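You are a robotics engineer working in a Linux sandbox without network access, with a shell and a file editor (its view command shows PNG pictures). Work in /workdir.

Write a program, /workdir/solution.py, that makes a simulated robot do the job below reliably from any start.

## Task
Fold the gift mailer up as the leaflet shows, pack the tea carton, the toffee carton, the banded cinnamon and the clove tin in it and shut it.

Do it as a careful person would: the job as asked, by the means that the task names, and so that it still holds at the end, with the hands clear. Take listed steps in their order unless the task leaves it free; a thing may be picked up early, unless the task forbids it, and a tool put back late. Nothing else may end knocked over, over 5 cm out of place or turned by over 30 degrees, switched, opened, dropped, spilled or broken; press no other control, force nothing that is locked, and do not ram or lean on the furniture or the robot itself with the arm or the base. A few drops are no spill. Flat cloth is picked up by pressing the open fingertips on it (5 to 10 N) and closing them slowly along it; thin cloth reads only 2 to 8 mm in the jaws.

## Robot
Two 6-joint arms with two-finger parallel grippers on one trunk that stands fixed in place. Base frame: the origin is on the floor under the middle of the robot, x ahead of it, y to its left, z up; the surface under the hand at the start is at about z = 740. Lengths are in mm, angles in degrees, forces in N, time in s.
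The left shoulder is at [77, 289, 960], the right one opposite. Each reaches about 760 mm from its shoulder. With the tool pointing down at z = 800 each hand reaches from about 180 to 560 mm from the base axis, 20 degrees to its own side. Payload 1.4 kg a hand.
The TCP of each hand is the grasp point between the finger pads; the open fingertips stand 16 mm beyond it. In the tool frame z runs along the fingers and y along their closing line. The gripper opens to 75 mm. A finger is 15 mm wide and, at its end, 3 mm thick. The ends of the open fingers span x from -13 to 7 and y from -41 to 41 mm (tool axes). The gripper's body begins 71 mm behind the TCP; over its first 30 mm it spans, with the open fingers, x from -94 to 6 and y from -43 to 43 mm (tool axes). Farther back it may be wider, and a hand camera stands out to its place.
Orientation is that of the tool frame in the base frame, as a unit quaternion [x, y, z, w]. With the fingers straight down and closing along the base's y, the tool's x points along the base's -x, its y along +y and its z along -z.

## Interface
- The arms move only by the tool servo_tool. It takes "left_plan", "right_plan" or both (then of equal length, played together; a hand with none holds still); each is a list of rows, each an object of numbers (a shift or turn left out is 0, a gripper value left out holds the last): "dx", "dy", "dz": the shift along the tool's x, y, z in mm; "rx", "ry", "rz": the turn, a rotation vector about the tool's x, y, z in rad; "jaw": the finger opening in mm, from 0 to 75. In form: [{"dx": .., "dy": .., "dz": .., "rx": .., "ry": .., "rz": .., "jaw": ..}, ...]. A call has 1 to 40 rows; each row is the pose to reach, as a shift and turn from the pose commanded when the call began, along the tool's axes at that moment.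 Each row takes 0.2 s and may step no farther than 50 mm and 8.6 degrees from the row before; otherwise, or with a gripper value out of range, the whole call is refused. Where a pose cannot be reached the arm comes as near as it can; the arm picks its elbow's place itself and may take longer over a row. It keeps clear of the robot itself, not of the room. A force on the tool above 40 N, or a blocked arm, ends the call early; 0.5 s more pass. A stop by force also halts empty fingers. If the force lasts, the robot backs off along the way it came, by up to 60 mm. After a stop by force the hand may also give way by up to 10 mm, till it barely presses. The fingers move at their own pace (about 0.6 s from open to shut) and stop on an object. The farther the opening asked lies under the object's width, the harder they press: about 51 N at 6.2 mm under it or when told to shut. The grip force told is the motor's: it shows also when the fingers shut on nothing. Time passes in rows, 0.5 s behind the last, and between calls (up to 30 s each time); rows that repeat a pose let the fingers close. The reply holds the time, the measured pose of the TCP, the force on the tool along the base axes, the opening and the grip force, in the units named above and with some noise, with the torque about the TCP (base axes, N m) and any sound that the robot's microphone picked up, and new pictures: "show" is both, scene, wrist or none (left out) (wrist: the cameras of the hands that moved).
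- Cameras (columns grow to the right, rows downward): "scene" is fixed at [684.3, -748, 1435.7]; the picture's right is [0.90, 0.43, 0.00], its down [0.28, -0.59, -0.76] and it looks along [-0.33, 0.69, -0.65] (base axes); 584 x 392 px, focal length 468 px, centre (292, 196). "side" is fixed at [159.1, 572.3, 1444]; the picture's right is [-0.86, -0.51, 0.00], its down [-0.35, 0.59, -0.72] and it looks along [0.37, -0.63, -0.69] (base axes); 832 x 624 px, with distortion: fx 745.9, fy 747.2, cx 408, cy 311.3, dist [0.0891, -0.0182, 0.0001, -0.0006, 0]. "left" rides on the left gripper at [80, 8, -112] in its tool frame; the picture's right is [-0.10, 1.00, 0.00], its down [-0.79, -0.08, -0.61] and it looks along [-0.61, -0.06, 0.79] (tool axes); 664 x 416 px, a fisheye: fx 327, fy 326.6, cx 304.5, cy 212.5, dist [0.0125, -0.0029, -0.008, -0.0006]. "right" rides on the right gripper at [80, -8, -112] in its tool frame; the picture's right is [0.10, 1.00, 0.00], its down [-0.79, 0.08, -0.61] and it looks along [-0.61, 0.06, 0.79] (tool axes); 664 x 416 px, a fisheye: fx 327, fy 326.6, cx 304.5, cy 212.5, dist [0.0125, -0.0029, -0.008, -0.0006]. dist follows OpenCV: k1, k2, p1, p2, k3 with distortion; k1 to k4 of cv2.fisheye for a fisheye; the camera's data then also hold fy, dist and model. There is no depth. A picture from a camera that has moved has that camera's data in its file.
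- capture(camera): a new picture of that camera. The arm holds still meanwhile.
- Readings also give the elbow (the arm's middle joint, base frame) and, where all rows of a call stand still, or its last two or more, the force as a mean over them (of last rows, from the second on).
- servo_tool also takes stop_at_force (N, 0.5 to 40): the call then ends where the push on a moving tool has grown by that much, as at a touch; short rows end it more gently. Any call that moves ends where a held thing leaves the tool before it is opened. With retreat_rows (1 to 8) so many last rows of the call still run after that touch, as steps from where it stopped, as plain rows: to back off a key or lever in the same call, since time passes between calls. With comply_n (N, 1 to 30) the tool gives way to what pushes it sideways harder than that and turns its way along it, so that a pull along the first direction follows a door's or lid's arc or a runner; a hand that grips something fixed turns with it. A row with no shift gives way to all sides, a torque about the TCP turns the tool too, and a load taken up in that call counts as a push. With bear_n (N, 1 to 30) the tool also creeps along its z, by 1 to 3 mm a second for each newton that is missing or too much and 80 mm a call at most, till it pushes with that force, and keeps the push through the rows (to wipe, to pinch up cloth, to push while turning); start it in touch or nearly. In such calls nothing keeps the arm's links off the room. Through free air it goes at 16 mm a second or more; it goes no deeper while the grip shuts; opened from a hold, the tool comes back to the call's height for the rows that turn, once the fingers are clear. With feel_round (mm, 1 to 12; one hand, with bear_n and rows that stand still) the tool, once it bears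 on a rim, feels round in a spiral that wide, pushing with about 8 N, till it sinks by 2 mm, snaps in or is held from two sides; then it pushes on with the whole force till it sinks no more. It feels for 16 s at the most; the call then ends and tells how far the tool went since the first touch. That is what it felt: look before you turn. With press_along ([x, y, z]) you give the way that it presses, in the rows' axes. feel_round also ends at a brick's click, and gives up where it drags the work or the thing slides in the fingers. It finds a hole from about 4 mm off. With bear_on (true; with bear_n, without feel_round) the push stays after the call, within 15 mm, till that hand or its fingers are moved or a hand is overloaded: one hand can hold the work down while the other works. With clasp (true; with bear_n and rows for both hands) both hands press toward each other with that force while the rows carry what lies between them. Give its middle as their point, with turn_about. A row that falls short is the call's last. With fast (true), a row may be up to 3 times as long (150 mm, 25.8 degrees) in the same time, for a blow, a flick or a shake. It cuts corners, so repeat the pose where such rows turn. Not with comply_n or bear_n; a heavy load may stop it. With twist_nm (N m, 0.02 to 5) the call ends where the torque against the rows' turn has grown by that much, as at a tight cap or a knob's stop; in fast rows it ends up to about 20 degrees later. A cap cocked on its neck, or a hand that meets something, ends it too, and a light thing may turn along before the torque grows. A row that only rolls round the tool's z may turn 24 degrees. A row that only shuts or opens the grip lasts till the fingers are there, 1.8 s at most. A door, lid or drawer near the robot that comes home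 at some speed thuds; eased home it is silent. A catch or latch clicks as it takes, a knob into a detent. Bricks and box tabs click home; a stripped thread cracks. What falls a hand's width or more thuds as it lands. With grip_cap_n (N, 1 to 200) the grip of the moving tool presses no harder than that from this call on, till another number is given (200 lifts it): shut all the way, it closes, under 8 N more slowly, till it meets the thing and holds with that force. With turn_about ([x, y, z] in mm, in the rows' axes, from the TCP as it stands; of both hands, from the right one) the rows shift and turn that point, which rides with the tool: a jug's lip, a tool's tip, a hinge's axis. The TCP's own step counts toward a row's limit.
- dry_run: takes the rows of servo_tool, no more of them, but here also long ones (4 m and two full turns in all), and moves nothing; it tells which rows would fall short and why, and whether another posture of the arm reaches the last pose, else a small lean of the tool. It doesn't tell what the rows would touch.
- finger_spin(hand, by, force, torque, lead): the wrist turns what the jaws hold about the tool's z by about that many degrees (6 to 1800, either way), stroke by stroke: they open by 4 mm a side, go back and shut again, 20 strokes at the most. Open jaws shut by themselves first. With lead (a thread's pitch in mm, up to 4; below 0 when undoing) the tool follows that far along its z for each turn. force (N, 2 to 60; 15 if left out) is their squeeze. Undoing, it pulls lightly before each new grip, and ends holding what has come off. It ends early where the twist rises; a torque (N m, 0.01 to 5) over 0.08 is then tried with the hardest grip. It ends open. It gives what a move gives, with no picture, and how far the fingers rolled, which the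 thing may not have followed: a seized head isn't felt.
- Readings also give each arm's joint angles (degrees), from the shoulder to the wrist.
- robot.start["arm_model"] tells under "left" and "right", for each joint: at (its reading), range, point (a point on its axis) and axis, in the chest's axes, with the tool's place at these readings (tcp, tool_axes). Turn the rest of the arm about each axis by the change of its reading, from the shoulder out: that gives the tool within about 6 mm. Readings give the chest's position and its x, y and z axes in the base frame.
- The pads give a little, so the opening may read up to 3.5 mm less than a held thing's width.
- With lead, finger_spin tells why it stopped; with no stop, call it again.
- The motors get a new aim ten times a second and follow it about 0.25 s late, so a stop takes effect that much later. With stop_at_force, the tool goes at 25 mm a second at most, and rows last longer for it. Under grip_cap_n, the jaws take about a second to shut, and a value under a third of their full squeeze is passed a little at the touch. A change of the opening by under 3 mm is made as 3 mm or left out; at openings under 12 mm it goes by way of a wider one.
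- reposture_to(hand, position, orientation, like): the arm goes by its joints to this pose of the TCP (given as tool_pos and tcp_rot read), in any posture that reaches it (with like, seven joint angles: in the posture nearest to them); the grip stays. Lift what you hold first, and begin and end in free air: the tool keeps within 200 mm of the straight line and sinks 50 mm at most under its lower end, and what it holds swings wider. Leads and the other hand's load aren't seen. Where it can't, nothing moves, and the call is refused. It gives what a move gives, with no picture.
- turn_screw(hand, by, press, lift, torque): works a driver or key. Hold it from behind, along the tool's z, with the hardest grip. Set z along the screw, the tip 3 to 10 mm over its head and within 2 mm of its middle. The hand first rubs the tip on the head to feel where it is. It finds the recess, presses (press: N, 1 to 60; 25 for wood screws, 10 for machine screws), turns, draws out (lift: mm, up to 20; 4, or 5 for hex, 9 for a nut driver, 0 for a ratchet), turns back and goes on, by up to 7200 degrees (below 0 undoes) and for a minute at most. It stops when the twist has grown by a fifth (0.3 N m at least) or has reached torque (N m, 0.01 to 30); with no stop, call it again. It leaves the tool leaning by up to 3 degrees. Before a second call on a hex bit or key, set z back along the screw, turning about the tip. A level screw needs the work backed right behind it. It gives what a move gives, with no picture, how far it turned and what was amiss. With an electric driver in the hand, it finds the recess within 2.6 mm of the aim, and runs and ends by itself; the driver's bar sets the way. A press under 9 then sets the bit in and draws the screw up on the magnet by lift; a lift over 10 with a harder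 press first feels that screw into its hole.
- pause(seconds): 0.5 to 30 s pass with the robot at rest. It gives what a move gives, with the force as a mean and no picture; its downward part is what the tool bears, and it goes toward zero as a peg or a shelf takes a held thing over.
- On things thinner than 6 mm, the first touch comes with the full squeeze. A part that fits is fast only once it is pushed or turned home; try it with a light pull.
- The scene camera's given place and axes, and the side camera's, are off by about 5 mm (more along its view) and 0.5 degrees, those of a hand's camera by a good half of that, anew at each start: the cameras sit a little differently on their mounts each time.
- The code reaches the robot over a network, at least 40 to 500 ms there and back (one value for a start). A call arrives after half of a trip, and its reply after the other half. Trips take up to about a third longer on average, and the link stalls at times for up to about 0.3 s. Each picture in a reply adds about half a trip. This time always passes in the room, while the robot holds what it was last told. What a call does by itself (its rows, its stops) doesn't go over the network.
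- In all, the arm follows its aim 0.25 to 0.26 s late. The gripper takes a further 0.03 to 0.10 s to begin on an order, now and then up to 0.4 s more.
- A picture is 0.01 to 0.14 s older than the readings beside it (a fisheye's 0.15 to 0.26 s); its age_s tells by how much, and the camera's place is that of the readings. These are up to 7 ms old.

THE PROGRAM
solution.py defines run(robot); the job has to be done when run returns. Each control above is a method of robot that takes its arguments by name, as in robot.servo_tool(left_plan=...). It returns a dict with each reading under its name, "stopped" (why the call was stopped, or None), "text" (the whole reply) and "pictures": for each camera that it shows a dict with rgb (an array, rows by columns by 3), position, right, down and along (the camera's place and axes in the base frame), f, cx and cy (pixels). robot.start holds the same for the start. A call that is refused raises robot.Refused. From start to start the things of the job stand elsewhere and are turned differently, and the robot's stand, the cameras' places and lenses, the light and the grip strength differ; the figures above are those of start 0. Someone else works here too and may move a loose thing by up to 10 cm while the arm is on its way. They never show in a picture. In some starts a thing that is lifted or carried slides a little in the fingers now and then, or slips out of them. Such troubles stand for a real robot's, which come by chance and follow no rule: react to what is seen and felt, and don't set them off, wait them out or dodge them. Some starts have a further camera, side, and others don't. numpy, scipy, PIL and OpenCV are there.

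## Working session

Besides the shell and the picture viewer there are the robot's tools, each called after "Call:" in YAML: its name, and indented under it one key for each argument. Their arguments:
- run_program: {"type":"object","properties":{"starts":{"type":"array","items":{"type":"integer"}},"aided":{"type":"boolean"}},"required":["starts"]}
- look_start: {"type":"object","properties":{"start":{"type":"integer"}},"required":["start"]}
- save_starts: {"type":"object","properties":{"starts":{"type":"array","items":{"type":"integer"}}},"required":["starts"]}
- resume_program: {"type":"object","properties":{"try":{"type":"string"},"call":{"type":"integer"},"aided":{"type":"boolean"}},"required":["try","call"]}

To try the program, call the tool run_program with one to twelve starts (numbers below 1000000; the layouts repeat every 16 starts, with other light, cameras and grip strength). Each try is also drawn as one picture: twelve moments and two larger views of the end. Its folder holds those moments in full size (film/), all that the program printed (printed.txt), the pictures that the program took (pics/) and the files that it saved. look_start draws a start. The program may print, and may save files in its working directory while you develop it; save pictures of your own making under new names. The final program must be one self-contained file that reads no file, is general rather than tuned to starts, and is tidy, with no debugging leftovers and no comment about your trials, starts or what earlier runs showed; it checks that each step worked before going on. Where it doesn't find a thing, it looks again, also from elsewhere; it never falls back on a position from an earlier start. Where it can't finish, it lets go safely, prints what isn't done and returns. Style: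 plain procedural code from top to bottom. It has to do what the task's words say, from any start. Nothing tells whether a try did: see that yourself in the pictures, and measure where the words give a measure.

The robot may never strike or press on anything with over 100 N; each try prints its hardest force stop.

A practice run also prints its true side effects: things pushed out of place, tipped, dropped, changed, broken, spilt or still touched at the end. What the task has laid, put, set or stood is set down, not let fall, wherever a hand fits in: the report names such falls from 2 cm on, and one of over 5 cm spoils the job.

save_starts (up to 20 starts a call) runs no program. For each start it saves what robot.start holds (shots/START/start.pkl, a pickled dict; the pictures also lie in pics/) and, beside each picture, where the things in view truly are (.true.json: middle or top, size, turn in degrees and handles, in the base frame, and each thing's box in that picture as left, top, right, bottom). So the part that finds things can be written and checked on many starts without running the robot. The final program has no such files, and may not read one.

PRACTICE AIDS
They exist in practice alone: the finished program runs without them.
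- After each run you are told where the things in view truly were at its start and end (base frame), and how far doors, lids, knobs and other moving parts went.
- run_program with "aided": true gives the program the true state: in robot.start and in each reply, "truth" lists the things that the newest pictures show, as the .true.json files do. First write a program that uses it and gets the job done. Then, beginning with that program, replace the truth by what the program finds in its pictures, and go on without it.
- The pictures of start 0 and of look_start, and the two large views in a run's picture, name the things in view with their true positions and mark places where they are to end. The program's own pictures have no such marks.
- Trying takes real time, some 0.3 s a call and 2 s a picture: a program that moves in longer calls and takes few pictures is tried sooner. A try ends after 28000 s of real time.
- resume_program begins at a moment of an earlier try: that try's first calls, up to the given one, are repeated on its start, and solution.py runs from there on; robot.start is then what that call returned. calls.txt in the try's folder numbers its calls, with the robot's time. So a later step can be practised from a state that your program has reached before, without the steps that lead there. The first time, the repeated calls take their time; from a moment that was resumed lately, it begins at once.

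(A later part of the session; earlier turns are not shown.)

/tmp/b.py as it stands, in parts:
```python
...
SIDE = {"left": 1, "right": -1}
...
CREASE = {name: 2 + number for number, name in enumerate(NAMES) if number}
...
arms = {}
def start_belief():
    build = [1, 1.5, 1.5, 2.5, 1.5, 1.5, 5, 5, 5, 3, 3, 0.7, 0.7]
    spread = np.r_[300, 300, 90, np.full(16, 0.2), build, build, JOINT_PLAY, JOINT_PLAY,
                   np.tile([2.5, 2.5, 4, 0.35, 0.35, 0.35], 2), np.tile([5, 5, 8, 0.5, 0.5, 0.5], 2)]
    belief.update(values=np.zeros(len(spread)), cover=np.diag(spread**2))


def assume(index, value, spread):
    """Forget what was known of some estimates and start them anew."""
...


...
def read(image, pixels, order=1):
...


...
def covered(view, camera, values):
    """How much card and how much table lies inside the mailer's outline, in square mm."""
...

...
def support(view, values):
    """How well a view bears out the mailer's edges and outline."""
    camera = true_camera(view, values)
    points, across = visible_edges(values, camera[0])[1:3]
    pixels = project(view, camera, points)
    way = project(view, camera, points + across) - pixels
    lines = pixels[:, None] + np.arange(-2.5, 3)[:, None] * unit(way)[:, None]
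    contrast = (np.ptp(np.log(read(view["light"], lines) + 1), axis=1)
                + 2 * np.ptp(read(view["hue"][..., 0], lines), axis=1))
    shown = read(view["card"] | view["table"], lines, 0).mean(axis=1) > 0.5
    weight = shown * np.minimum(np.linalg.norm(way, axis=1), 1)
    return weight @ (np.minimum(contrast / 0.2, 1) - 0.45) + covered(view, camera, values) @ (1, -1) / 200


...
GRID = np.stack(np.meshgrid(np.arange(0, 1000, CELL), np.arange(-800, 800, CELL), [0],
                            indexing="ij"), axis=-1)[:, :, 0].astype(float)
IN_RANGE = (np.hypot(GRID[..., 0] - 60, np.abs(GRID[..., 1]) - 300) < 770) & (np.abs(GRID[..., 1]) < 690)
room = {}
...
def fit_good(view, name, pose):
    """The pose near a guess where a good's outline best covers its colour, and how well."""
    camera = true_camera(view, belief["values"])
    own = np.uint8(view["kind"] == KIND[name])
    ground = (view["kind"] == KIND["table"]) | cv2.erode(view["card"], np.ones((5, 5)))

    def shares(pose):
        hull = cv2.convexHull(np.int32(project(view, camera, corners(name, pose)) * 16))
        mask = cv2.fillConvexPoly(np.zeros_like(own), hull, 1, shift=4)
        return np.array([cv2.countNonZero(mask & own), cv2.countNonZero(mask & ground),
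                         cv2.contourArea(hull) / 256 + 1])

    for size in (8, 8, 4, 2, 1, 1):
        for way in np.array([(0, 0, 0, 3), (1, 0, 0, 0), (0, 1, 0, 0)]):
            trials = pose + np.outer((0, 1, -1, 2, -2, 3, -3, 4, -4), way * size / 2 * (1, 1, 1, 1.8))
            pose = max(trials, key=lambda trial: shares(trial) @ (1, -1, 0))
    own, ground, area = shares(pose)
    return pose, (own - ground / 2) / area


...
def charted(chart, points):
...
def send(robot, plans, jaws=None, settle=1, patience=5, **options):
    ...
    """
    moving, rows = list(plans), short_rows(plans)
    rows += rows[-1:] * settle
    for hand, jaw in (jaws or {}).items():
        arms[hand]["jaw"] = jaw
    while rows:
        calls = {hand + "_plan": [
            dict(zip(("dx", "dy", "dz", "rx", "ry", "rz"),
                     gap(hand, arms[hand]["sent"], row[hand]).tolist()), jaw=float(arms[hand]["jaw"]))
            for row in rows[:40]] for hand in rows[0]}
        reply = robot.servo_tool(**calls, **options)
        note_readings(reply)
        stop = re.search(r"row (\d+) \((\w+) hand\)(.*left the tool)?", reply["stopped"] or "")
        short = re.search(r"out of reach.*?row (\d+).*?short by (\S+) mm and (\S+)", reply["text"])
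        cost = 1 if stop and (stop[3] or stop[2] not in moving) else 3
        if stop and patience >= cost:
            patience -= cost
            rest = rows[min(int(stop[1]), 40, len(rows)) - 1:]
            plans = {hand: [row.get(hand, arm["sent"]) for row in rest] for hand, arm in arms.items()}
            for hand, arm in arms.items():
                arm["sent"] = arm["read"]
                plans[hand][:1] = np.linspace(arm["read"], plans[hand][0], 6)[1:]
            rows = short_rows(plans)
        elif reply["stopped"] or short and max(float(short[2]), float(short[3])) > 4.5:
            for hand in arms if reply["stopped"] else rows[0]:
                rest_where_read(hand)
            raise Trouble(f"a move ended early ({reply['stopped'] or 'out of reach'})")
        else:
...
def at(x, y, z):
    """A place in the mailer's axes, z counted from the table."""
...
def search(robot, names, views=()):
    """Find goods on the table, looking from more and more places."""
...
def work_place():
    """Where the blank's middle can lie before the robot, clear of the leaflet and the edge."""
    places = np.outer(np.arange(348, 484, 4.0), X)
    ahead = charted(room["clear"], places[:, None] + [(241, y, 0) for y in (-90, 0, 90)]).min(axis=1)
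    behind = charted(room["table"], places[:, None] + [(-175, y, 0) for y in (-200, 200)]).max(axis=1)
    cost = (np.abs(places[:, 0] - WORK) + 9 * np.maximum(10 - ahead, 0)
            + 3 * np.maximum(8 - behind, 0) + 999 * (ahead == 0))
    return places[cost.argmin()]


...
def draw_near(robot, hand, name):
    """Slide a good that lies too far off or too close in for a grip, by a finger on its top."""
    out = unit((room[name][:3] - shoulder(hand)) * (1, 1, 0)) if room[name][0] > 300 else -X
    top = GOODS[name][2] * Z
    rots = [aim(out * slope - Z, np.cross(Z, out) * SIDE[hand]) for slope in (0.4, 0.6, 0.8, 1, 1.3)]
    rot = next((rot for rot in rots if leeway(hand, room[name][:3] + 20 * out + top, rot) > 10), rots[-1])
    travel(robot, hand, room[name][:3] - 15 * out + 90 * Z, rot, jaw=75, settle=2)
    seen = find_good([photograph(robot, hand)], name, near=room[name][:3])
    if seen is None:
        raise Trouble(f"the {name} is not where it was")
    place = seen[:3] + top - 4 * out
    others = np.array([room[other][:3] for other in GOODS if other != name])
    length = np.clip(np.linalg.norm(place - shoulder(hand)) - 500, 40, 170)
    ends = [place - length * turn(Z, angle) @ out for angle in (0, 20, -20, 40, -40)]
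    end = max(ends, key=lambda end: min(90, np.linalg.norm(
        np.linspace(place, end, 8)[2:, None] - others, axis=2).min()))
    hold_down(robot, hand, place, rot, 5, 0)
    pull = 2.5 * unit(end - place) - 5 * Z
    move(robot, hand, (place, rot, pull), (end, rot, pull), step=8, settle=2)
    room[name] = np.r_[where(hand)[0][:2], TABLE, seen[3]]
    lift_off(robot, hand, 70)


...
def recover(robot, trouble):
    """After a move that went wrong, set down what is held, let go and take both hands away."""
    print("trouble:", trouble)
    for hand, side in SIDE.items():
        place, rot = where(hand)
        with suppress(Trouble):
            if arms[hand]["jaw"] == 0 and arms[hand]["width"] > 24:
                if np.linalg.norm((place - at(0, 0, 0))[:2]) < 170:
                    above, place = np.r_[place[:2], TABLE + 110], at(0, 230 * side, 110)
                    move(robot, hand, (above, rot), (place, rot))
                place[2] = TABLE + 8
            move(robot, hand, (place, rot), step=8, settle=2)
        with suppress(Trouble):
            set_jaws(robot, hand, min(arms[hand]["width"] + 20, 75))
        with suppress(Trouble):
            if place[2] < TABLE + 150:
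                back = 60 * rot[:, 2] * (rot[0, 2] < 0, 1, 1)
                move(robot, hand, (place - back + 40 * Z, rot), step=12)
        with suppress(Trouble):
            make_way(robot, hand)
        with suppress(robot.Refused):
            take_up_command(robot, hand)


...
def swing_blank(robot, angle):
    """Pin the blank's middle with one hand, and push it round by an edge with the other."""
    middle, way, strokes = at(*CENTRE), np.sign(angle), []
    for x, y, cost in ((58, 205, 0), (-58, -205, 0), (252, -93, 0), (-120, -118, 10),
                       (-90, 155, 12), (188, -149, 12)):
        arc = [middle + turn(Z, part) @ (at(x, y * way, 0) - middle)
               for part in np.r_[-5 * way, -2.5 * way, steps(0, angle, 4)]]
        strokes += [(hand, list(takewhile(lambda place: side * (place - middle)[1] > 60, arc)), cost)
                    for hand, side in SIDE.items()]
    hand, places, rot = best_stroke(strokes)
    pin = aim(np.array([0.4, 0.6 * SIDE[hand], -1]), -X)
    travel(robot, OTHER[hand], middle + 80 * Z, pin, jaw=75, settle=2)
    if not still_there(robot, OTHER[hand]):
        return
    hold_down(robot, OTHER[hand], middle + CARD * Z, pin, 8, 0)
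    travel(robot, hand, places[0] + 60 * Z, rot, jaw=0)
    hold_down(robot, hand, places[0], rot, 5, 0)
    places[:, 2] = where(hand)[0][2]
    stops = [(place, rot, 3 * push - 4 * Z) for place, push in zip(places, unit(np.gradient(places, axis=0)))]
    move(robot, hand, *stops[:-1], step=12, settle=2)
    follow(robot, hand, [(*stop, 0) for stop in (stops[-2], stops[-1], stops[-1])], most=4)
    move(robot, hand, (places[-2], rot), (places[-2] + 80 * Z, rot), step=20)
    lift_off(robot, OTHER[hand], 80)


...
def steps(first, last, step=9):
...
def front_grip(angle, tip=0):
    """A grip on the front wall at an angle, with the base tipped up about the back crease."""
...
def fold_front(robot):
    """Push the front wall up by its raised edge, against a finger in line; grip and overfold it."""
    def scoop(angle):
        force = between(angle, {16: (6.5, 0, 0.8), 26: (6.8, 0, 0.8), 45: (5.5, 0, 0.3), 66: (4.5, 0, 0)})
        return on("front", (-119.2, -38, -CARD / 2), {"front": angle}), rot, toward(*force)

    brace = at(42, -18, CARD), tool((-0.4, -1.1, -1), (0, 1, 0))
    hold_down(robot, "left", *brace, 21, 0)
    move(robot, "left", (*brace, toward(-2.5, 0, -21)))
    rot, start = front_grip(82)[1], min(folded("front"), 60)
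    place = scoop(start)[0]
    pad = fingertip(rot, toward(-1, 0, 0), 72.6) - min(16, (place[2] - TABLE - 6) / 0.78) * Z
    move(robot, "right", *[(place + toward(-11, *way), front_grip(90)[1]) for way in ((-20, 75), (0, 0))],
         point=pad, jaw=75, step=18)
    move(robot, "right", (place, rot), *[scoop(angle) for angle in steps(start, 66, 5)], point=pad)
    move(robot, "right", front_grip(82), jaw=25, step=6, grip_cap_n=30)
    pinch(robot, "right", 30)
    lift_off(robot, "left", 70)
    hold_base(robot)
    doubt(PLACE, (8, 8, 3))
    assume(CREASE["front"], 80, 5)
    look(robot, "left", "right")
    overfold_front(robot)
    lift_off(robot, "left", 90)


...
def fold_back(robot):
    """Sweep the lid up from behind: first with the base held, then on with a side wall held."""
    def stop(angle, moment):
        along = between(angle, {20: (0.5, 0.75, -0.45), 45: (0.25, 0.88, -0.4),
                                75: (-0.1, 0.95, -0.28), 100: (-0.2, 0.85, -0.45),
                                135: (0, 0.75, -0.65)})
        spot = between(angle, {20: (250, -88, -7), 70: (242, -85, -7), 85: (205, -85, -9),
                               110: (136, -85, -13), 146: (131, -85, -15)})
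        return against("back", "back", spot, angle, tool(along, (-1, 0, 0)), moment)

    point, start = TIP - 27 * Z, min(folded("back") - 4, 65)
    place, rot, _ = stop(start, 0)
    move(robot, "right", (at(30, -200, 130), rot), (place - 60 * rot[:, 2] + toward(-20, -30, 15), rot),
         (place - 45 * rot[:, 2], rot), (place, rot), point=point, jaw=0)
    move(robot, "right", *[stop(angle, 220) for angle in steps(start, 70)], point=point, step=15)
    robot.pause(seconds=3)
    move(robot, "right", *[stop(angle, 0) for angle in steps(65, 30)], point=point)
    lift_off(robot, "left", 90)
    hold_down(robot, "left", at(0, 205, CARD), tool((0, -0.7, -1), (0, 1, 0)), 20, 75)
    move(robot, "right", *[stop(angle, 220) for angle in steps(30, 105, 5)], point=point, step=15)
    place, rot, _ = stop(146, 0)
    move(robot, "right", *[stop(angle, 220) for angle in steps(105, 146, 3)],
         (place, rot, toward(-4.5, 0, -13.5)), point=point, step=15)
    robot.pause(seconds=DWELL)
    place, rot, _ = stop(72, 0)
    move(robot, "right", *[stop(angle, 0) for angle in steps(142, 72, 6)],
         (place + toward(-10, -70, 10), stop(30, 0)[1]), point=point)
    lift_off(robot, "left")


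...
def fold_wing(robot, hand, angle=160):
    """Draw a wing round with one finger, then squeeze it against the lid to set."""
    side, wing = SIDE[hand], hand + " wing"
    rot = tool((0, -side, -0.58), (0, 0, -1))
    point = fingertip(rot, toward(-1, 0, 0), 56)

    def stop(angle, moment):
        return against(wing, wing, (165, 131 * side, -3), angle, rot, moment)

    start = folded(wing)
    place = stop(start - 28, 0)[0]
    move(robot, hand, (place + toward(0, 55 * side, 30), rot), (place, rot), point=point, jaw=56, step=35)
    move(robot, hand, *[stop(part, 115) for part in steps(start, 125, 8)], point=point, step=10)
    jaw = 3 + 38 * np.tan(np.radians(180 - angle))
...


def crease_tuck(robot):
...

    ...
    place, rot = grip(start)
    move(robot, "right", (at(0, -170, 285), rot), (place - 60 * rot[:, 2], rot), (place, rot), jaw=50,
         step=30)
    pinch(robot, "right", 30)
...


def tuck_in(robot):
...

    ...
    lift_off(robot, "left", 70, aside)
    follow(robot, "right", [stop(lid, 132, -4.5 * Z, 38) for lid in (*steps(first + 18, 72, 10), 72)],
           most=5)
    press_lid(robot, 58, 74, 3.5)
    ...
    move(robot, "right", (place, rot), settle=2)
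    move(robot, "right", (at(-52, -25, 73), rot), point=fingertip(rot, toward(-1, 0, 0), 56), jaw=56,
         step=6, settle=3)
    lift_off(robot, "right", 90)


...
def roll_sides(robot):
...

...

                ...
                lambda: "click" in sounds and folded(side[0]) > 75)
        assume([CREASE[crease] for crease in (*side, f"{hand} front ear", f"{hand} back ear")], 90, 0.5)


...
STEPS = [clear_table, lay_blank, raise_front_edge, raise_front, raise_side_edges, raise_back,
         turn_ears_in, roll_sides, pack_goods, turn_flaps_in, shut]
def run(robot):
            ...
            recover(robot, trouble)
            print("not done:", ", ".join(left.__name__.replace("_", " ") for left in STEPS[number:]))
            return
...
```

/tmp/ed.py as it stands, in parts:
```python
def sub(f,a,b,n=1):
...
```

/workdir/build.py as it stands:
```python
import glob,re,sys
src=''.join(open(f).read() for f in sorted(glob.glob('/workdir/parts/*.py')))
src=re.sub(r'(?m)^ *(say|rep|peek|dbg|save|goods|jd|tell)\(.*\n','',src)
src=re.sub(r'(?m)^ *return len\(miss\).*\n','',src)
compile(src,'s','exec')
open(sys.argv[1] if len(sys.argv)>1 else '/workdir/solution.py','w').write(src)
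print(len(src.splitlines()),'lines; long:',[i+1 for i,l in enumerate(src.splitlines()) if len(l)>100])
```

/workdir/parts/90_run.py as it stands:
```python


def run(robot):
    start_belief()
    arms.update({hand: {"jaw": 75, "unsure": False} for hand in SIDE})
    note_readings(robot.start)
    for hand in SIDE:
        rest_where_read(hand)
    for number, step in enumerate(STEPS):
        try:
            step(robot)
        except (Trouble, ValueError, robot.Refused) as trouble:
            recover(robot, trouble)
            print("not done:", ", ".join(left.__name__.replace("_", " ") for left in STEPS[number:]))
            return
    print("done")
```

```bash
cd /workdir; python build.py /tmp/b0.py >/dev/null; cat > /tmp/e4.py <<'EOF'
from ed import sub
sub('20_see.py','''np.tile([2.5, 2.5, 4, 0.35, 0.35, 0.35], 2), np.tile([5''','''np.tile([2.5, 2.5, 4, 0.35, 0.35, 0.35], 2),
                   np.tile([5''')
sub('20_see.py','''    return weight @ (np.minimum(contrast / 0.2, 1) - 0.45) + covered(view, camera, values) @ (1, -1) / 200''','''    return (weight @ (np.minimum(contrast / 0.2, 1) - 0.45)
            + covered(view, camera, values) @ (1, -1) / 200)''')
sub('25_find.py','''IN_RANGE = (np.hypot(GRID[..., 0] - 60, np.abs(GRID[..., 1]) - 300) < 770) & (np.abs(GRID[..., 1]) < 690)''','''IN_RANGE = ((np.hypot(GRID[..., 0] - 60, np.abs(GRID[..., 1]) - 300) < 770)
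            & (np.abs(GRID[..., 1]) < 690))''')
sub('25_find.py','''-3, 4, -4), way * size''','''-3, 4, -4),
                                     way * size''')
sub('30_move.py','''.tolist()), jaw=float(arms[hand]["jaw"]))''','''.tolist()),
                 jaw=float(arms[hand]["jaw"]))''')
sub('30_move.py','''for row in rest] for hand, arm in arms.items()}''','''for row in rest]
                     for hand, arm in arms.items()}''')
sub('40_arrange.py','''    ahead = charted(room["clear"], places[:, None] + [(241, y, 0) for y in (-90, 0, 90)]).min(axis=1)
    behind = charted(room["table"], places[:, None] + [(-175, y, 0) for y in (-200, 200)]).max(axis=1)''','''    ahead = charted(room["clear"], places[:, None] + [(241, y, 0) for y in (-90, 0, 90)]).min(1)
    behind = charted(room["table"], places[:, None] + [(-175, y, 0) for y in (-200, 200)]).max(1)''')
sub('40_arrange.py','''* SIDE[hand]) for slope in (0.4''','''* SIDE[hand])
            for slope in (0.4''')
sub('40_arrange.py','''top, rot) > 10), rots[-1])''','''top, rot) > 10),
               rots[-1])''')
sub('40_arrange.py','''> 60, arc)), cost)
                    for hand''','''> 60, arc)),
                     cost) for hand''')
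sub('40_arrange.py','''- 4 * Z) for place, push in''','''- 4 * Z)
             for place, push in''')
sub('50_fold.py','''26: (6.8, 0, 0.8), 45:''','''26: (6.8, 0, 0.8),
                                45:''')
sub('50_fold.py','''front_grip(90)[1]) for way in ((-20, 75), (0, 0))],
         point=pad''','''front_grip(90)[1])
                           for way in ((-20, 75), (0, 0))], point=pad''')
sub('50_fold.py','''(at(30, -200, 130), rot), (place - 60''','''(at(30, -200, 130), rot),
         (place - 60''')
sub('70_shut.py','''(place, rot), point=point, jaw=56, step=35)''','''(place, rot), point=point,
         jaw=56, step=35)''')
sub('70_shut.py','''(place, rot), jaw=50,
         step=30)''','''(place, rot),
         jaw=50, step=30)''')
sub('70_shut.py','''38) for lid in (*steps(first + 18, 72, 10), 72)],
           most=5)''','''38)
                            for lid in (*steps(first + 18, 72, 10), 72)], most=5)''')
sub('70_shut.py','''56), jaw=56,
         step=6''','''56),
         jaw=56, step=6''')
sub('80_steps.py','''        assume([CREASE[crease] for crease in (*side, f"{hand} front ear", f"{hand} back ear")], 90, 0.5)''','''        assume([CREASE[crease] for crease in (*side, f"{hand} front ear", f"{hand} back ear")],
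               90, 0.5)''')
sub('90_run.py','''            print("not done:", ", ".join(left.__name__.replace("_", " ") for left in STEPS[number:]))''','''            names = [left.__name__.replace("_", " ") for left in STEPS[number:]]
            print("not done:", ", ".join(names))''')
EOF
PYTHONPATH=/tmp python /tmp/e4.py; python build.py /tmp/b.py; cat > /tmp/lint.py <<'EOF'
import ast,builtins,sys,symtable,re
src=open(sys.argv[1]).read();top=symtable.symtable(src,'s','exec')
G={s.get_name() for s in top.get_symbols() if s.is_assigned() or s.is_imported() or s.is_namespace()}
used=set()
def walk(t,path):
    for s in t.get_symbols():
        n=s.get_name()
        if s.is_referenced() and (s.is_global() or t is top):
            used.add(n)
            if n not in G and not hasattr(builtins,n):print('UNDEFINED',n,path)
        if t is not top and s.is_local() and not s.is_referenced() and n not in('_','.0') and not any(n in [x.get_name() for x in c.get_symbols() if x.is_free()] for c in t.get_children()):print('unused local',n,path)
    for c in t.get_children():walk(c,path+'.'+c.get_name())
walk(top,'');print('unused globals',G-used)
print([l for l in src.splitlines() if re.search(r'\bN\b\.|\bN\[|\bT\.|\bT\[|open\(|pickle|truth|print\(',l)])
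EOF
python /tmp/lint.py /tmp/b.py; python - <<'EOF'
import ast
a,b=[ast.dump(ast.parse(open(f).read())) for f in('/tmp/b0.py','/tmp/b.py')]
import difflib
print([l[:150] for l in difflib.unified_diff(ast.unparse(ast.parse(open('/tmp/b0.py').read())).splitlines(),ast.unparse(ast.parse(open('/tmp/b.py').read())).splitlines(),n=0)])
EOF
```

```text
1931 lines; long: []
unused local number .sample_rims
unused local eye .sensitivity
unused local mask .covered
unused local number .short_rows
unused local last .short_rows
unused local row .short_rows
unused local part .short_rows
unused local rest .send
unused local start .travel
unused local robot .look
unused local pose .choose_grip
unused local hand .survey
unused local views .search
unused local start .swept
unused local shift .swept
unused local length .draw_near
unused local x .swing_blank
unused local y .swing_blank
unused local cost .swing_blank
unused local arc .swing_blank
unused local value .between
unused local middle .stand_by
unused globals {'run', 'swing_path'}
['        across = aim(point - camera[0], camera[1][:, 0]).T[:2]', 'def footprint(place):', '    pieces = label(binary_opening(bare | footprint(belief["values"][PLACE]), iterations=2))[0]', '    passed = np.any([footprint(start + shift * part) for part in np.linspace(0, 1, 12)], axis=0)', '    print("trouble:", trouble)', '            print("not done:", ", ".join(names))', '    print("done")']
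['--- \n', '+++ \n', '@@ -847,2 +847,2 @@\n', "-    ahead = charted(room['clear'], places[:, None] + [(241, y, 0) for y in (-90, 0, 90)]).min(axis=1)", "-    behind = charted(room['table'], places[:, None] + [(-175, y, 0) for y in (-200, 200)]).max(axis=1)", "+    ahead = charted(room['clear'], places[:, None] + [(241, y, 0) for y in (-90, 0, 90)]).min(1)", "+    behind = charted(room['table'], places[:, None] + [(-175, y, 0) for y in (-200, 200)]).max(1)", '@@ -1587 +1587,2 @@\n', "-            print('not done:', ', '.join((left.__name__.replace('_', ' ') for left in STEPS[number:])))", "+            names = [left.__name__.replace('_', ' ') for left in STEPS[number:]]", "+            print('not done:', ', '.join(names))"]
```

```bash
cd /workdir; python - <<'EOF'
import re
f='parts/30_move.py';s=open(f).read()
s,n=re.subn(r'def swing_path\(.*?\n\n\n','',s,flags=re.S);print(n);open(f,'w').write(s)
EOF
python build.py; python /tmp/lint.py solution.py | grep -v 'unused local' | head -3 | cut -c1-100; cp solution.py /tmp/built_1640.py; cp -r parts /tmp/parts_1640; cd /tmp/x_start32 && python -c "
import importlib.util,time
t=time.time();s=importlib.util.spec_from_file_location('s','/workdir/solution.py');m=importlib.util.module_from_spec(s);s.loader.exec_module(m);print('ok',time.time()-t)"
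```

```text
1
1923 lines; long: []
unused globals {'run'}
['        across = aim(point - camera[0], camera[1][:, 0]).T[:2]', 'def footprint(place):', '    pie
ok 0.6511454582214355
```

Call:
run_program:
  starts: [64,65,66,67,68,69,70,71,72,73,76,77]
  aided: false

```text
start 64: the program ran to its end; ended at 1354 s after 532 calls; force stops 0; side effects: none; picture: runs/092_start64/film.png
truly, at the start (base frame, mm): gift mailer middle [407.0, -79.0, 741.0], turned -86.0 degrees; tea carton middle [349.0, 224.0, 750.0], turned -67.0 degrees; gift mailer inside top [411.0, -79.0, 743.0], turned -86.0 degrees; toffee carton middle [481.0, 204.0, 749.0], turned -55.0 degrees; banded cinnamon middle [443.0, -408.0, 749.0], turned 21.0 degrees; clove tin middle [331.0, -341.0, 749.0], turned -28.0 degrees; gift mailer right front ear middle [329.0, -210.0, 741.0], turned to -0.0 degrees (shut 90.0, open 0.0); gift mailer right outer wall middle [416.0, -214.0, 741.0], turned to -0.0 degrees (shut 90.0, open 0.0); gift mailer right wall top middle [418.0, -249.0, 741.0], turned to 0.0 degrees (shut 90.0, open 0.0); gift mailer right inner wall middle [420.0, -283.0, 741.0], turned to 0.0 degrees (shut 90.0, open 0.0); gift mailer left front ear middle [312.0, 40.0, 741.0], turned to -0.0 degrees (shut 90.0, open 0.0); gift mailer front wall middle [319.0, -85.0, 741.0], turned to 0.0 degrees (shut 90.0, open 0.0); gift mailer left wall top middle [396.0, 90.0, 741.0], turned to 0.0 degrees (shut 90.0, open 0.0); gift mailer left outer wall middle [398.0, 55.0, 741.0], turned to -0.0 degrees (shut 90.0, open 0.0); gift mailer right back ear middle [501.0, -198.0, 741.0], turned to 0.0 degrees (shut 90.0, open 0.0); gift mailer left inner wall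 middle [394.0, 124.0, 741.0], turned to 0.0 degrees (shut 90.0, open 0.0)
truly, at the end (base frame, mm): gift mailer middle [395.0, -1.0, 741.0], turned -91.0 degrees; tea carton middle [404.0, -7.0, 753.0], turned -1.0 degrees; gift mailer inside top [399.0, -1.0, 743.0], turned -91.0 degrees; toffee carton middle [403.0, 54.0, 752.0], turned 0.0 degrees; banded cinnamon middle [389.0, -59.0, 752.0], turned -2.0 degrees; clove tin middle [406.0, -8.0, 772.0], turned 139.0 degrees; gift mailer right wall top middle [394.0, -101.0, 805.0], turned to 88.3 degrees (shut 90.0, open 0.0); gift mailer left wall top middle [396.0, 100.0, 805.0], turned to 88.0 degrees (shut 90.0, open 0.0); gift mailer right outer wall middle [393.0, -104.0, 773.0], turned to 89.6 degrees (shut 90.0, open 0.0); gift mailer right front ear middle [362.0, -100.0, 772.0], turned to 89.5 degrees (shut 90.0, open 0.0); gift mailer right lid wing middle [394.0, -91.0, 781.0], turned to 93.5 degrees (shut 90.0, open 0.0); gift mailer left outer wall middle [396.0, 103.0, 773.0], turned to 89.6 degrees (shut 90.0, open 0.0); gift mailer left front ear middle [364.0, 100.0, 772.0], turned to 89.5 degrees (shut 90.0, open 0.0); gift mailer left lid wing middle [396.0, 90.0, 781.0], turned to 93.5 degrees (shut 90.0, open 0.0); gift mailer right inner wall middle [394.0, -97.0, 774.0], turned to 91.1 degrees (shut 90.0, open 0.0); gift mailer left inner wall middle [396.0, 96.0, 774.0], turned to 91.3 degrees (shut 90.0, open 0.0)
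truly, parts that move: gift mailer right front ear turns from 90 (shut) to 0 (open) degrees: -0 at the start, -11.7 to 156 on the way, 89.5 at the end; gift mailer right outer wall turns from 90 (shut) to 0 (open) degrees: -0 at the start, -0.1 to 90.5 on the way, 89.6 at the end; gift mailer right wall top turns from 90 (shut) to 0 (open) degrees: 0 at the start, -0.1 to 98.7 on the way, 88.3 at the end; gift mailer right inner wall turns from 90 (shut) to 0 (open) degrees: 0 at the start, 0 to 110 on the way, 91.1 at the end; gift mailer left front ear turns from 90 (shut) to 0 (open) degrees: -0 at the start, -11.7 to 155.6 on the way, 89.5 at the end; gift mailer front wall turns from 90 (shut) to 0 (open) degrees: 0 at the start, 0 to 140.6 on the way, 89.4 at the end; gift mailer left wall top turns from 90 (shut) to 0 (open) degrees: 0 at the start, -5.4 to 98.4 on the way, 88 at the end; gift mailer left outer wall turns from 90 (shut) to 0 (open) degrees: -0 at the start, -0.2 to 90.5 on the way, 89.6 at the end
done

start 65: the program ran to its end; ended at 1350 s after 546 calls; force stops 0; side effects: none; picture: runs/092_start65/film.png
truly, at the start (base frame, mm): gift mailer middle [431.0, -209.0, 741.0], turned -68.0 degrees; tea carton middle [558.0, 156.0, 750.0], turned 133.0 degrees; gift mailer inside top [435.0, -208.0, 743.0], turned -68.0 degrees; toffee carton middle [676.0, 64.0, 749.0], turned -121.0 degrees; banded cinnamon middle [613.0, -562.0, 749.0], turned -70.0 degrees; clove tin middle [661.0, -360.0, 749.0], turned 131.0 degrees; gift mailer front wall middle [350.0, -243.0, 741.0], turned to 0.0 degrees (shut 90.0, open 0.0); gift mailer left front ear middle [303.0, -127.0, 741.0], turned to -0.0 degrees (shut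 90.0, open 0.0); gift mailer right front ear middle [398.0, -358.0, 741.0], turned to -0.0 degrees (shut 90.0, open 0.0); gift mailer left outer wall middle [380.0, -85.0, 741.0], turned to -0.0 degrees (shut 90.0, open 0.0); gift mailer right outer wall middle [482.0, -334.0, 741.0], turned to -0.0 degrees (shut 90.0, open 0.0); gift mailer left wall top middle [366.0, -52.0, 741.0], turned to 0.0 degrees (shut 90.0, open 0.0); gift mailer right wall top middle [496.0, -366.0, 741.0], turned to 0.0 degrees (shut 90.0, open 0.0); gift mailer back wall middle [512.0, -176.0, 741.0], turned to -0.0 degrees (shut 90.0, open 0.0); gift mailer left inner wall middle [353.0, -21.0, 741.0], turned to 0.0 degrees (shut 90.0, open 0.0); gift mailer right inner wall middle [509.0, -398.0, 741.0], turned to 0.0 degrees (shut 90.0, open 0.0)
truly, at the end (base frame, mm): gift mailer middle [393.0, -1.0, 741.0], turned -90.0 degrees; tea carton middle [397.0, -8.0, 753.0], turned -180.0 degrees; toffee carton middle [398.0, 54.0, 752.0], turned 179.0 degrees; banded cinnamon middle [396.0, -60.0, 752.0], turned 1.0 degrees; clove tin middle [405.0, -6.0, 772.0], turned 136.0 degrees; gift mailer right wall top middle [392.0, -102.0, 805.0], turned to 85.1 degrees (shut 90.0, open 0.0); gift mailer left wall top middle [393.0, 99.0, 805.0], turned to 89.0 degrees (shut 90.0, open 0.0); gift mailer right lid wing middle [392.0, -91.0, 782.0], turned to 94.7 degrees (shut 90.0, open 0.0); gift mailer right outer wall middle [392.0, -105.0, 773.0], turned to 89.6 degrees (shut 90.0, open 0.0); gift mailer right front ear middle [361.0, -101.0, 772.0], turned to 89.5 degrees (shut 90.0, open 0.0); gift mailer right inner wall middle [392.0, -98.0, 774.0], turned to 94.2 degrees (shut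 90.0, open 0.0); gift mailer left outer wall middle [393.0, 102.0, 773.0], turned to 89.6 degrees (shut 90.0, open 0.0); gift mailer left lid wing middle [393.0, 89.0, 782.0], turned to 93.8 degrees (shut 90.0, open 0.0); gift mailer left front ear middle [362.0, 99.0, 772.0], turned to 89.5 degrees (shut 90.0, open 0.0); gift mailer left inner wall middle [393.0, 95.0, 774.0], turned to 90.4 degrees (shut 90.0, open 0.0); gift mailer right back ear middle [423.0, -102.0, 771.0], turned to 89.5 degrees (shut 90.0, open 0.0)
truly, parts that move: gift mailer front wall turns from 90 (shut) to 0 (open) degrees: 0 at the start, 0 to 140.4 on the way, 89.4 at the end; gift mailer left front ear turns from 90 (shut) to 0 (open) degrees: -0 at the start, -11.3 to 155.6 on the way, 89.5 at the end; gift mailer right front ear turns from 90 (shut) to 0 (open) degrees: -0 at the start, -11.3 to 156 on the way, 89.5 at the end; gift mailer left outer wall turns from 90 (shut) to 0 (open) degrees: -0 at the start, -0.8 to 90.4 on the way, 89.6 at the end; gift mailer right outer wall turns from 90 (shut) to 0 (open) degrees: -0 at the start, -0.1 to 90.5 on the way, 89.6 at the end; gift mailer left wall top turns from 90 (shut) to 0 (open) degrees: 0 at the start, -5.4 to 98.4 on the way, 89 at the end; gift mailer right wall top turns from 90 (shut) to 0 (open) degrees: 0 at the start, -0.6 to 98.8 on the way, 85.1 at the end; gift mailer back wall turns from 90 (shut) to 0 (open) degrees: -0 at the start, -0.1 to 150 on the way, 90.9 at the end
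done

start 66: the program ran to its end; ended at 1228 s after 528 calls; force stops 0; side effects: none; picture: runs/092_start66/film.png
truly, at the start (base frame, mm): gift mailer middle [384.0, 66.0, 741.0], turned -122.0 degrees; tea carton middle [286.0, 285.0, 750.0], turned 60.0 degrees; gift mailer inside top [387.0, 64.0, 743.0], turned -122.0 degrees; toffee carton middle [575.0, 330.0, 749.0], turned 11.0 degrees; banded cinnamon middle [357.0, -393.0, 749.0], turned 93.0 degrees; clove tin middle [326.0, -230.0, 749.0], turned -151.0 degrees; gift mailer left front ear middle [377.0, 218.0, 741.0], turned to -0.0 degrees (shut 90.0, open 0.0); gift mailer front wall middle [309.0, 113.0, 741.0], turned to 0.0 degrees (shut 90.0, open 0.0); gift mailer left outer wall middle [456.0, 180.0, 741.0], turned to -0.0 degrees (shut 90.0, open 0.0); gift mailer left wall top middle [474.0, 210.0, 741.0], turned to 0.0 degrees (shut 90.0, open 0.0); gift mailer left inner wall middle [493.0, 239.0, 741.0], turned to 0.0 degrees (shut 90.0, open 0.0); gift mailer right wall top middle [293.0, -78.0, 741.0], turned to 0.0 degrees (shut 90.0, open 0.0); gift mailer right inner wall middle [274.0, -106.0, 741.0], turned to 0.0 degrees (shut 90.0, open 0.0); gift mailer right outer wall middle [311.0, -48.0, 741.0], turned to -0.0 degrees (shut 90.0, open 0.0); gift mailer right front ear middle [244.0, 7.0, 741.0], turned to -0.0 degrees (shut 90.0, open 0.0); gift mailer left back ear middle [524.0, 125.0, 741.0], turned to 0.0 degrees (shut 90.0, open 0.0)
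truly, at the end (base frame, mm): gift mailer middle [383.0, -3.0, 741.0], turned -90.0 degrees; tea carton middle [388.0, -12.0, 753.0], turned 0.0 degrees; toffee carton middle [386.0, 51.0, 752.0], turned -1.0 degrees; banded cinnamon middle [389.0, -64.0, 752.0], turned -179.0 degrees; clove tin middle [399.0, -13.0, 772.0], turned -131.0 degrees; gift mailer right wall top middle [384.0, -104.0, 805.0], turned to 87.0 degrees (shut 90.0, open 0.0); gift mailer left wall top middle [382.0, 97.0, 805.0], turned to 89.7 degrees (shut 90.0, open 0.0); gift mailer right front ear middle [352.0, -104.0, 772.0], turned to 89.5 degrees (shut 90.0, open 0.0); gift mailer right outer wall middle [384.0, -107.0, 773.0], turned to 89.6 degrees (shut 90.0, open 0.0); gift mailer right lid wing middle [385.0, -94.0, 779.0], turned to 94.1 degrees (shut 90.0, open 0.0); gift mailer right inner wall middle [384.0, -100.0, 774.0], turned to 92.3 degrees (shut 90.0, open 0.0); gift mailer left outer wall middle [382.0, 100.0, 773.0], turned to 89.6 degrees (shut 90.0, open 0.0); gift mailer left front ear middle [351.0, 96.0, 772.0], turned to 89.5 degrees (shut 90.0, open 0.0); gift mailer left lid wing middle [383.0, 87.0, 779.0], turned to 94.1 degrees (shut 90.0, open 0.0); gift mailer left inner wall middle [382.0, 93.0, 774.0], turned to 89.6 degrees (shut 90.0, open 0.0); gift mailer right back ear middle [415.0, -103.0, 771.0], turned to 89.5 degrees (shut 90.0, open 0.0)
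truly, parts that move: gift mailer left front ear turns from 90 (shut) to 0 (open) degrees: -0 at the start, -12.4 to 155.8 on the way, 89.5 at the end; gift mailer front wall turns from 90 (shut) to 0 (open) degrees: 0 at the start, 0 to 140.9 on the way, 89.3 at the end; gift mailer left outer wall turns from 90 (shut) to 0 (open) degrees: -0 at the start, -1.2 to 90.5 on the way, 89.6 at the end; gift mailer left wall top turns from 90 (shut) to 0 (open) degrees: 0 at the start, -5.3 to 99.1 on the way, 89.7 at the end; gift mailer left inner wall turns from 90 (shut) to 0 (open) degrees: 0 at the start, -0.1 to 108.3 on the way, 89.6 at the end; gift mailer right wall top turns from 90 (shut) to 0 (open) degrees: 0 at the start, 0 to 98.3 on the way, 87 at the end; gift mailer right inner wall turns from 90 (shut) to 0 (open) degrees: 0 at the start, 0 to 107.2 on the way, 92.3 at the end; gift mailer right outer wall turns from 90 (shut) to 0 (open) degrees: -0 at the start, -0.1 to 90.4 on the way, 89.6 at the end
done

start 67: the program ran to its end; ended at 1295 s after 569 calls; force stops 0; side effects: none; picture: runs/092_start67/film.png
truly, at the start (base frame, mm): gift mailer middle [444.0, -171.0, 741.0], turned -156.0 degrees; tea carton middle [413.0, 346.0, 750.0], turned 39.0 degrees; gift mailer inside top [445.0, -175.0, 743.0], turned -156.0 degrees; toffee carton middle [295.0, 170.0, 749.0], turned 19.0 degrees; banded cinnamon middle [297.0, -472.0, 749.0], turned 49.0 degrees; clove tin middle [294.0, -359.0, 749.0], turned 86.0 degrees; gift mailer right wall top middle [289.0, -241.0, 741.0], turned to 0.0 degrees (shut 90.0, open 0.0); gift mailer right outer wall middle [321.0, -227.0, 741.0], turned to -0.0 degrees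 (shut 90.0, open 0.0); gift mailer right inner wall middle [257.0, -255.0, 741.0], turned to 0.0 degrees (shut 90.0, open 0.0); gift mailer right back ear middle [365.0, -302.0, 741.0], turned to 0.0 degrees (shut 90.0, open 0.0); gift mailer right front ear middle [294.0, -143.0, 741.0], turned to -0.0 degrees (shut 90.0, open 0.0); gift mailer right lid wing middle [410.0, -378.0, 741.0], turned to 0.0 degrees (shut 90.0, open 0.0); gift mailer back wall middle [480.0, -252.0, 741.0], turned to -0.0 degrees (shut 90.0, open 0.0); gift mailer front wall middle [408.0, -91.0, 741.0], turned to 0.0 degrees (shut 90.0, open 0.0); gift mailer lid middle [515.0, -331.0, 741.0], turned to -0.0 degrees (shut 90.0, open 0.0); gift mailer left front ear middle [523.0, -41.0, 741.0], turned to -0.0 degrees (shut 90.0, open 0.0)
truly, at the end (base frame, mm): gift mailer middle [375.0, 1.0, 741.0], turned -90.0 degrees; tea carton middle [382.0, -6.0, 753.0], turned 0.0 degrees; gift mailer inside top [379.0, 1.0, 743.0], turned -90.0 degrees; banded cinnamon middle [372.0, -61.0, 752.0], turned 1.0 degrees; clove tin middle [387.0, -8.0, 772.0], turned 177.0 degrees; gift mailer left wall top middle [374.0, 101.0, 804.0], turned to 93.0 degrees (shut 90.0, open 0.0); gift mailer right wall top middle [375.0, -99.0, 805.0], turned to 86.5 degrees (shut 90.0, open 0.0); gift mailer left outer wall middle [374.0, 104.0, 773.0], turned to 89.6 degrees (shut 90.0, open 0.0); gift mailer left front ear middle [343.0, 101.0, 772.0], turned to 89.5 degrees (shut 90.0, open 0.0); gift mailer right outer wall middle [375.0, -103.0, 773.0], turned to 89.6 degrees (shut 90.0, open 0.0); gift mailer left lid wing middle [375.0, 91.0, 780.0], turned to 94.5 degrees (shut 90.0, open 0.0);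 gift mailer right front ear middle [344.0, -99.0, 772.0], turned to 89.5 degrees (shut 90.0, open 0.0); gift mailer right lid wing middle [376.0, -91.0, 780.0], turned to 90.5 degrees (shut 90.0, open 0.0); gift mailer left inner wall middle [374.0, 97.0, 773.0], turned to 86.4 degrees (shut 90.0, open 0.0); gift mailer right inner wall middle [375.0, -95.0, 774.0], turned to 92.8 degrees (shut 90.0, open 0.0); gift mailer left back ear middle [405.0, 101.0, 771.0], turned to 89.5 degrees (shut 90.0, open 0.0)
truly, parts that move: gift mailer right wall top turns from 90 (shut) to 0 (open) degrees: 0 at the start, -1.1 to 97.8 on the way, 86.5 at the end; gift mailer right outer wall turns from 90 (shut) to 0 (open) degrees: -0 at the start, -0.1 to 90.4 on the way, 89.6 at the end; gift mailer right inner wall turns from 90 (shut) to 0 (open) degrees: 0 at the start, -0.1 to 110 on the way, 92.8 at the end; gift mailer right back ear turns from 90 (shut) to 0 (open) degrees: 0 at the start, -42.7 to 146.4 on the way, 89.5 at the end; gift mailer right front ear turns from 90 (shut) to 0 (open) degrees: -0 at the start, -8.5 to 155.7 on the way, 89.5 at the end; gift mailer right lid wing turns from 90 (shut) to 0 (open) degrees: 0 at the start, 0 to 152.2 on the way, 90.5 at the end; gift mailer back wall turns from 90 (shut) to 0 (open) degrees: -0 at the start, -0.1 to 152 on the way, 90.9 at the end; gift mailer front wall turns from 90 (shut) to 0 (open) degrees: 0 at the start, 0 to 139.1 on the way, 89.4 at the end
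trouble: the fingers slipped off the front wall
done

start 68: the program ran to its end; ended at 1389 s after 574 calls; force stops 0; side effects: none; picture: runs/092_start68/film.png
truly, at the start (base frame, mm): gift mailer middle [456.0, -7.0, 741.0], turned -88.0 degrees; tea carton middle [565.0, 373.0, 750.0], turned 68.0 degrees; gift mailer inside top [460.0, -7.0, 743.0], turned -88.0 degrees; toffee carton middle [311.0, 275.0, 749.0], turned 109.0 degrees; banded cinnamon middle [339.0, -291.0, 749.0], turned 128.0 degrees; clove tin middle [448.0, -308.0, 749.0], turned 89.0 degrees; gift mailer left front ear middle [364.0, 114.0, 741.0], turned to -0.0 degrees (shut 90.0, open 0.0); gift mailer right front ear middle [375.0, -135.0, 741.0], turned to -0.0 degrees (shut 90.0, open 0.0); gift mailer left outer wall middle [450.0, 128.0, 741.0], turned to -0.0 degrees (shut 90.0, open 0.0); gift mailer left wall top middle [449.0, 163.0, 741.0], turned to 0.0 degrees (shut 90.0, open 0.0); gift mailer front wall middle [368.0, -11.0, 741.0], turned to 0.0 degrees (shut 90.0, open 0.0); gift mailer left inner wall middle [447.0, 197.0, 741.0], turned to 0.0 degrees (shut 90.0, open 0.0); gift mailer right outer wall middle [462.0, -142.0, 741.0], turned to -0.0 degrees (shut 90.0, open 0.0); gift mailer right wall top middle [463.0, -176.0, 741.0], turned to 0.0 degrees (shut 90.0, open 0.0); gift mailer right inner wall middle [465.0, -211.0, 741.0], turned to 0.0 degrees (shut 90.0, open 0.0); gift mailer left back ear middle [537.0, 122.0, 741.0], turned to 0.0 degrees (shut 90.0, open 0.0)
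truly, at the end (base frame, mm): gift mailer middle [373.0, -11.0, 741.0], turned -94.0 degrees; tea carton middle [373.0, -21.0, 753.0], turned -3.0 degrees; gift mailer inside top [377.0, -11.0, 743.0], turned -94.0 degrees; toffee carton middle [385.0, 41.0, 752.0], turned 176.0 degrees; banded cinnamon middle [343.0, -387.0, 749.0], turned 179.0 degrees; clove tin middle [462.0, -383.0, 749.0], turned 150.0 degrees; gift mailer right lid wing middle [424.0, -130.0, 860.0], turned to 0.1 degrees (shut 90.0, open 0.0); gift mailer left lid wing middle [439.0, 100.0, 860.0], turned to 0.2 degrees (shut 90.0, open 0.0); gift mailer right wall top middle [366.0, -111.0, 805.0], turned to 89.2 degrees (shut 90.0, open 0.0); gift mailer right outer wall middle [366.0, -114.0, 773.0], turned to 89.6 degrees (shut 90.0, open 0.0); gift mailer left wall top middle [379.0, 89.0, 805.0], turned to 88.9 degrees (shut 90.0, open 0.0); gift mailer right front ear middle [335.0, -109.0, 771.0], turned to 89.5 degrees (shut 90.0, open 0.0); gift mailer right inner wall middle [366.0, -107.0, 774.0], turned to 90.1 degrees (shut 90.0, open 0.0); gift mailer right back ear middle [398.0, -113.0, 772.0], turned to 89.5 degrees (shut 90.0, open 0.0); gift mailer left outer wall middle [380.0, 93.0, 773.0], turned to 89.6 degrees (shut 90.0, open 0.0); gift mailer left inner wall middle [379.0, 85.0, 774.0], turned to 90.4 degrees (shut 90.0, open 0.0)
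truly, parts that move: gift mailer left front ear turns from 90 (shut) to 0 (open) degrees: -0 at the start, -10.9 to 156.2 on the way, 89.5 at the end; gift mailer right front ear turns from 90 (shut) to 0 (open) degrees: -0 at the start, -10.9 to 155.6 on the way, 89.5 at the end; gift mailer left outer wall turns from 90 (shut) to 0 (open) degrees: -0 at the start, -0.4 to 90.4 on the way, 89.6 at the end; gift mailer left wall top turns from 90 (shut) to 0 (open) degrees: 0 at the start, -5.4 to 98.9 on the way, 88.9 at the end; gift mailer front wall turns from 90 (shut) to 0 (open) degrees: 0 at the start, 0 to 140.2 on the way, 90.6 at the end; gift mailer left inner wall turns from 90 (shut) to 0 (open) degrees: 0 at the start, 0 to 108.1 on the way, 90.4 at the end; gift mailer right outer wall turns from 90 (shut) to 0 (open) degrees: -0 at the start, -0.2 to 90.5 on the way, 89.6 at the end; gift mailer right wall top turns from 90 (shut) to 0 (open) degrees: 0 at the start, -0.1 to 98.6 on the way, 89.2 at the end
trouble: the banded cinnamon was not gripped
trouble: the banded cinnamon was not gripped
trouble: the banded cinnamon was not gripped
trouble: the banded cinnamon was not gripped
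trouble: the banded cinnamon was not gripped
trouble: the banded cinnamon was not gripped
trouble: the banded cinnamon could not be packed
not done: pack goods, turn flaps in, shut

start 69: the program ran to its end; ended at 1254 s after 536 calls; force stops 0; side effects: none; picture: runs/092_start69/film.png
truly, at the start (base frame, mm): gift mailer middle [356.0, -14.0, 741.0], turned -59.0 degrees; tea carton middle [345.0, 368.0, 750.0], turned -62.0 degrees; gift mailer inside top [359.0, -12.0, 743.0], turned -59.0 degrees; toffee carton middle [510.0, 261.0, 749.0], turned 28.0 degrees; banded cinnamon middle [490.0, -255.0, 749.0], turned 65.0 degrees; clove tin middle [661.0, -160.0, 749.0], turned -55.0 degrees; gift mailer left outer wall middle [287.0, 102.0, 741.0], turned to -0.0 degrees (shut 90.0, open 0.0); gift mailer left wall top middle [269.0, 132.0, 741.0], turned to 0.0 degrees (shut 90.0, open 0.0); gift mailer left back ear middle [367.0, 137.0, 741.0], turned to 0.0 degrees (shut 90.0, open 0.0); gift mailer left inner wall middle [252.0, 161.0, 741.0], turned to 0.0 degrees (shut 90.0, open 0.0); gift mailer left front ear middle [218.0, 49.0, 741.0], turned to -0.0 degrees (shut 90.0, open 0.0); gift mailer left lid wing middle [447.0, 174.0, 741.0], turned to 0.0 degrees (shut 90.0, open 0.0); gift mailer back wall middle [432.0, 31.0, 741.0], turned to -0.0 degrees (shut 90.0, open 0.0); gift mailer front wall middle [281.0, -59.0, 741.0], turned to 0.0 degrees (shut 90.0, open 0.0); gift mailer lid middle [506.0, 75.0, 741.0], turned to -0.0 degrees (shut 90.0, open 0.0); gift mailer tuck flap middle [577.0, 117.0, 741.0], turned to -0.0 degrees (shut 90.0, open 0.0)
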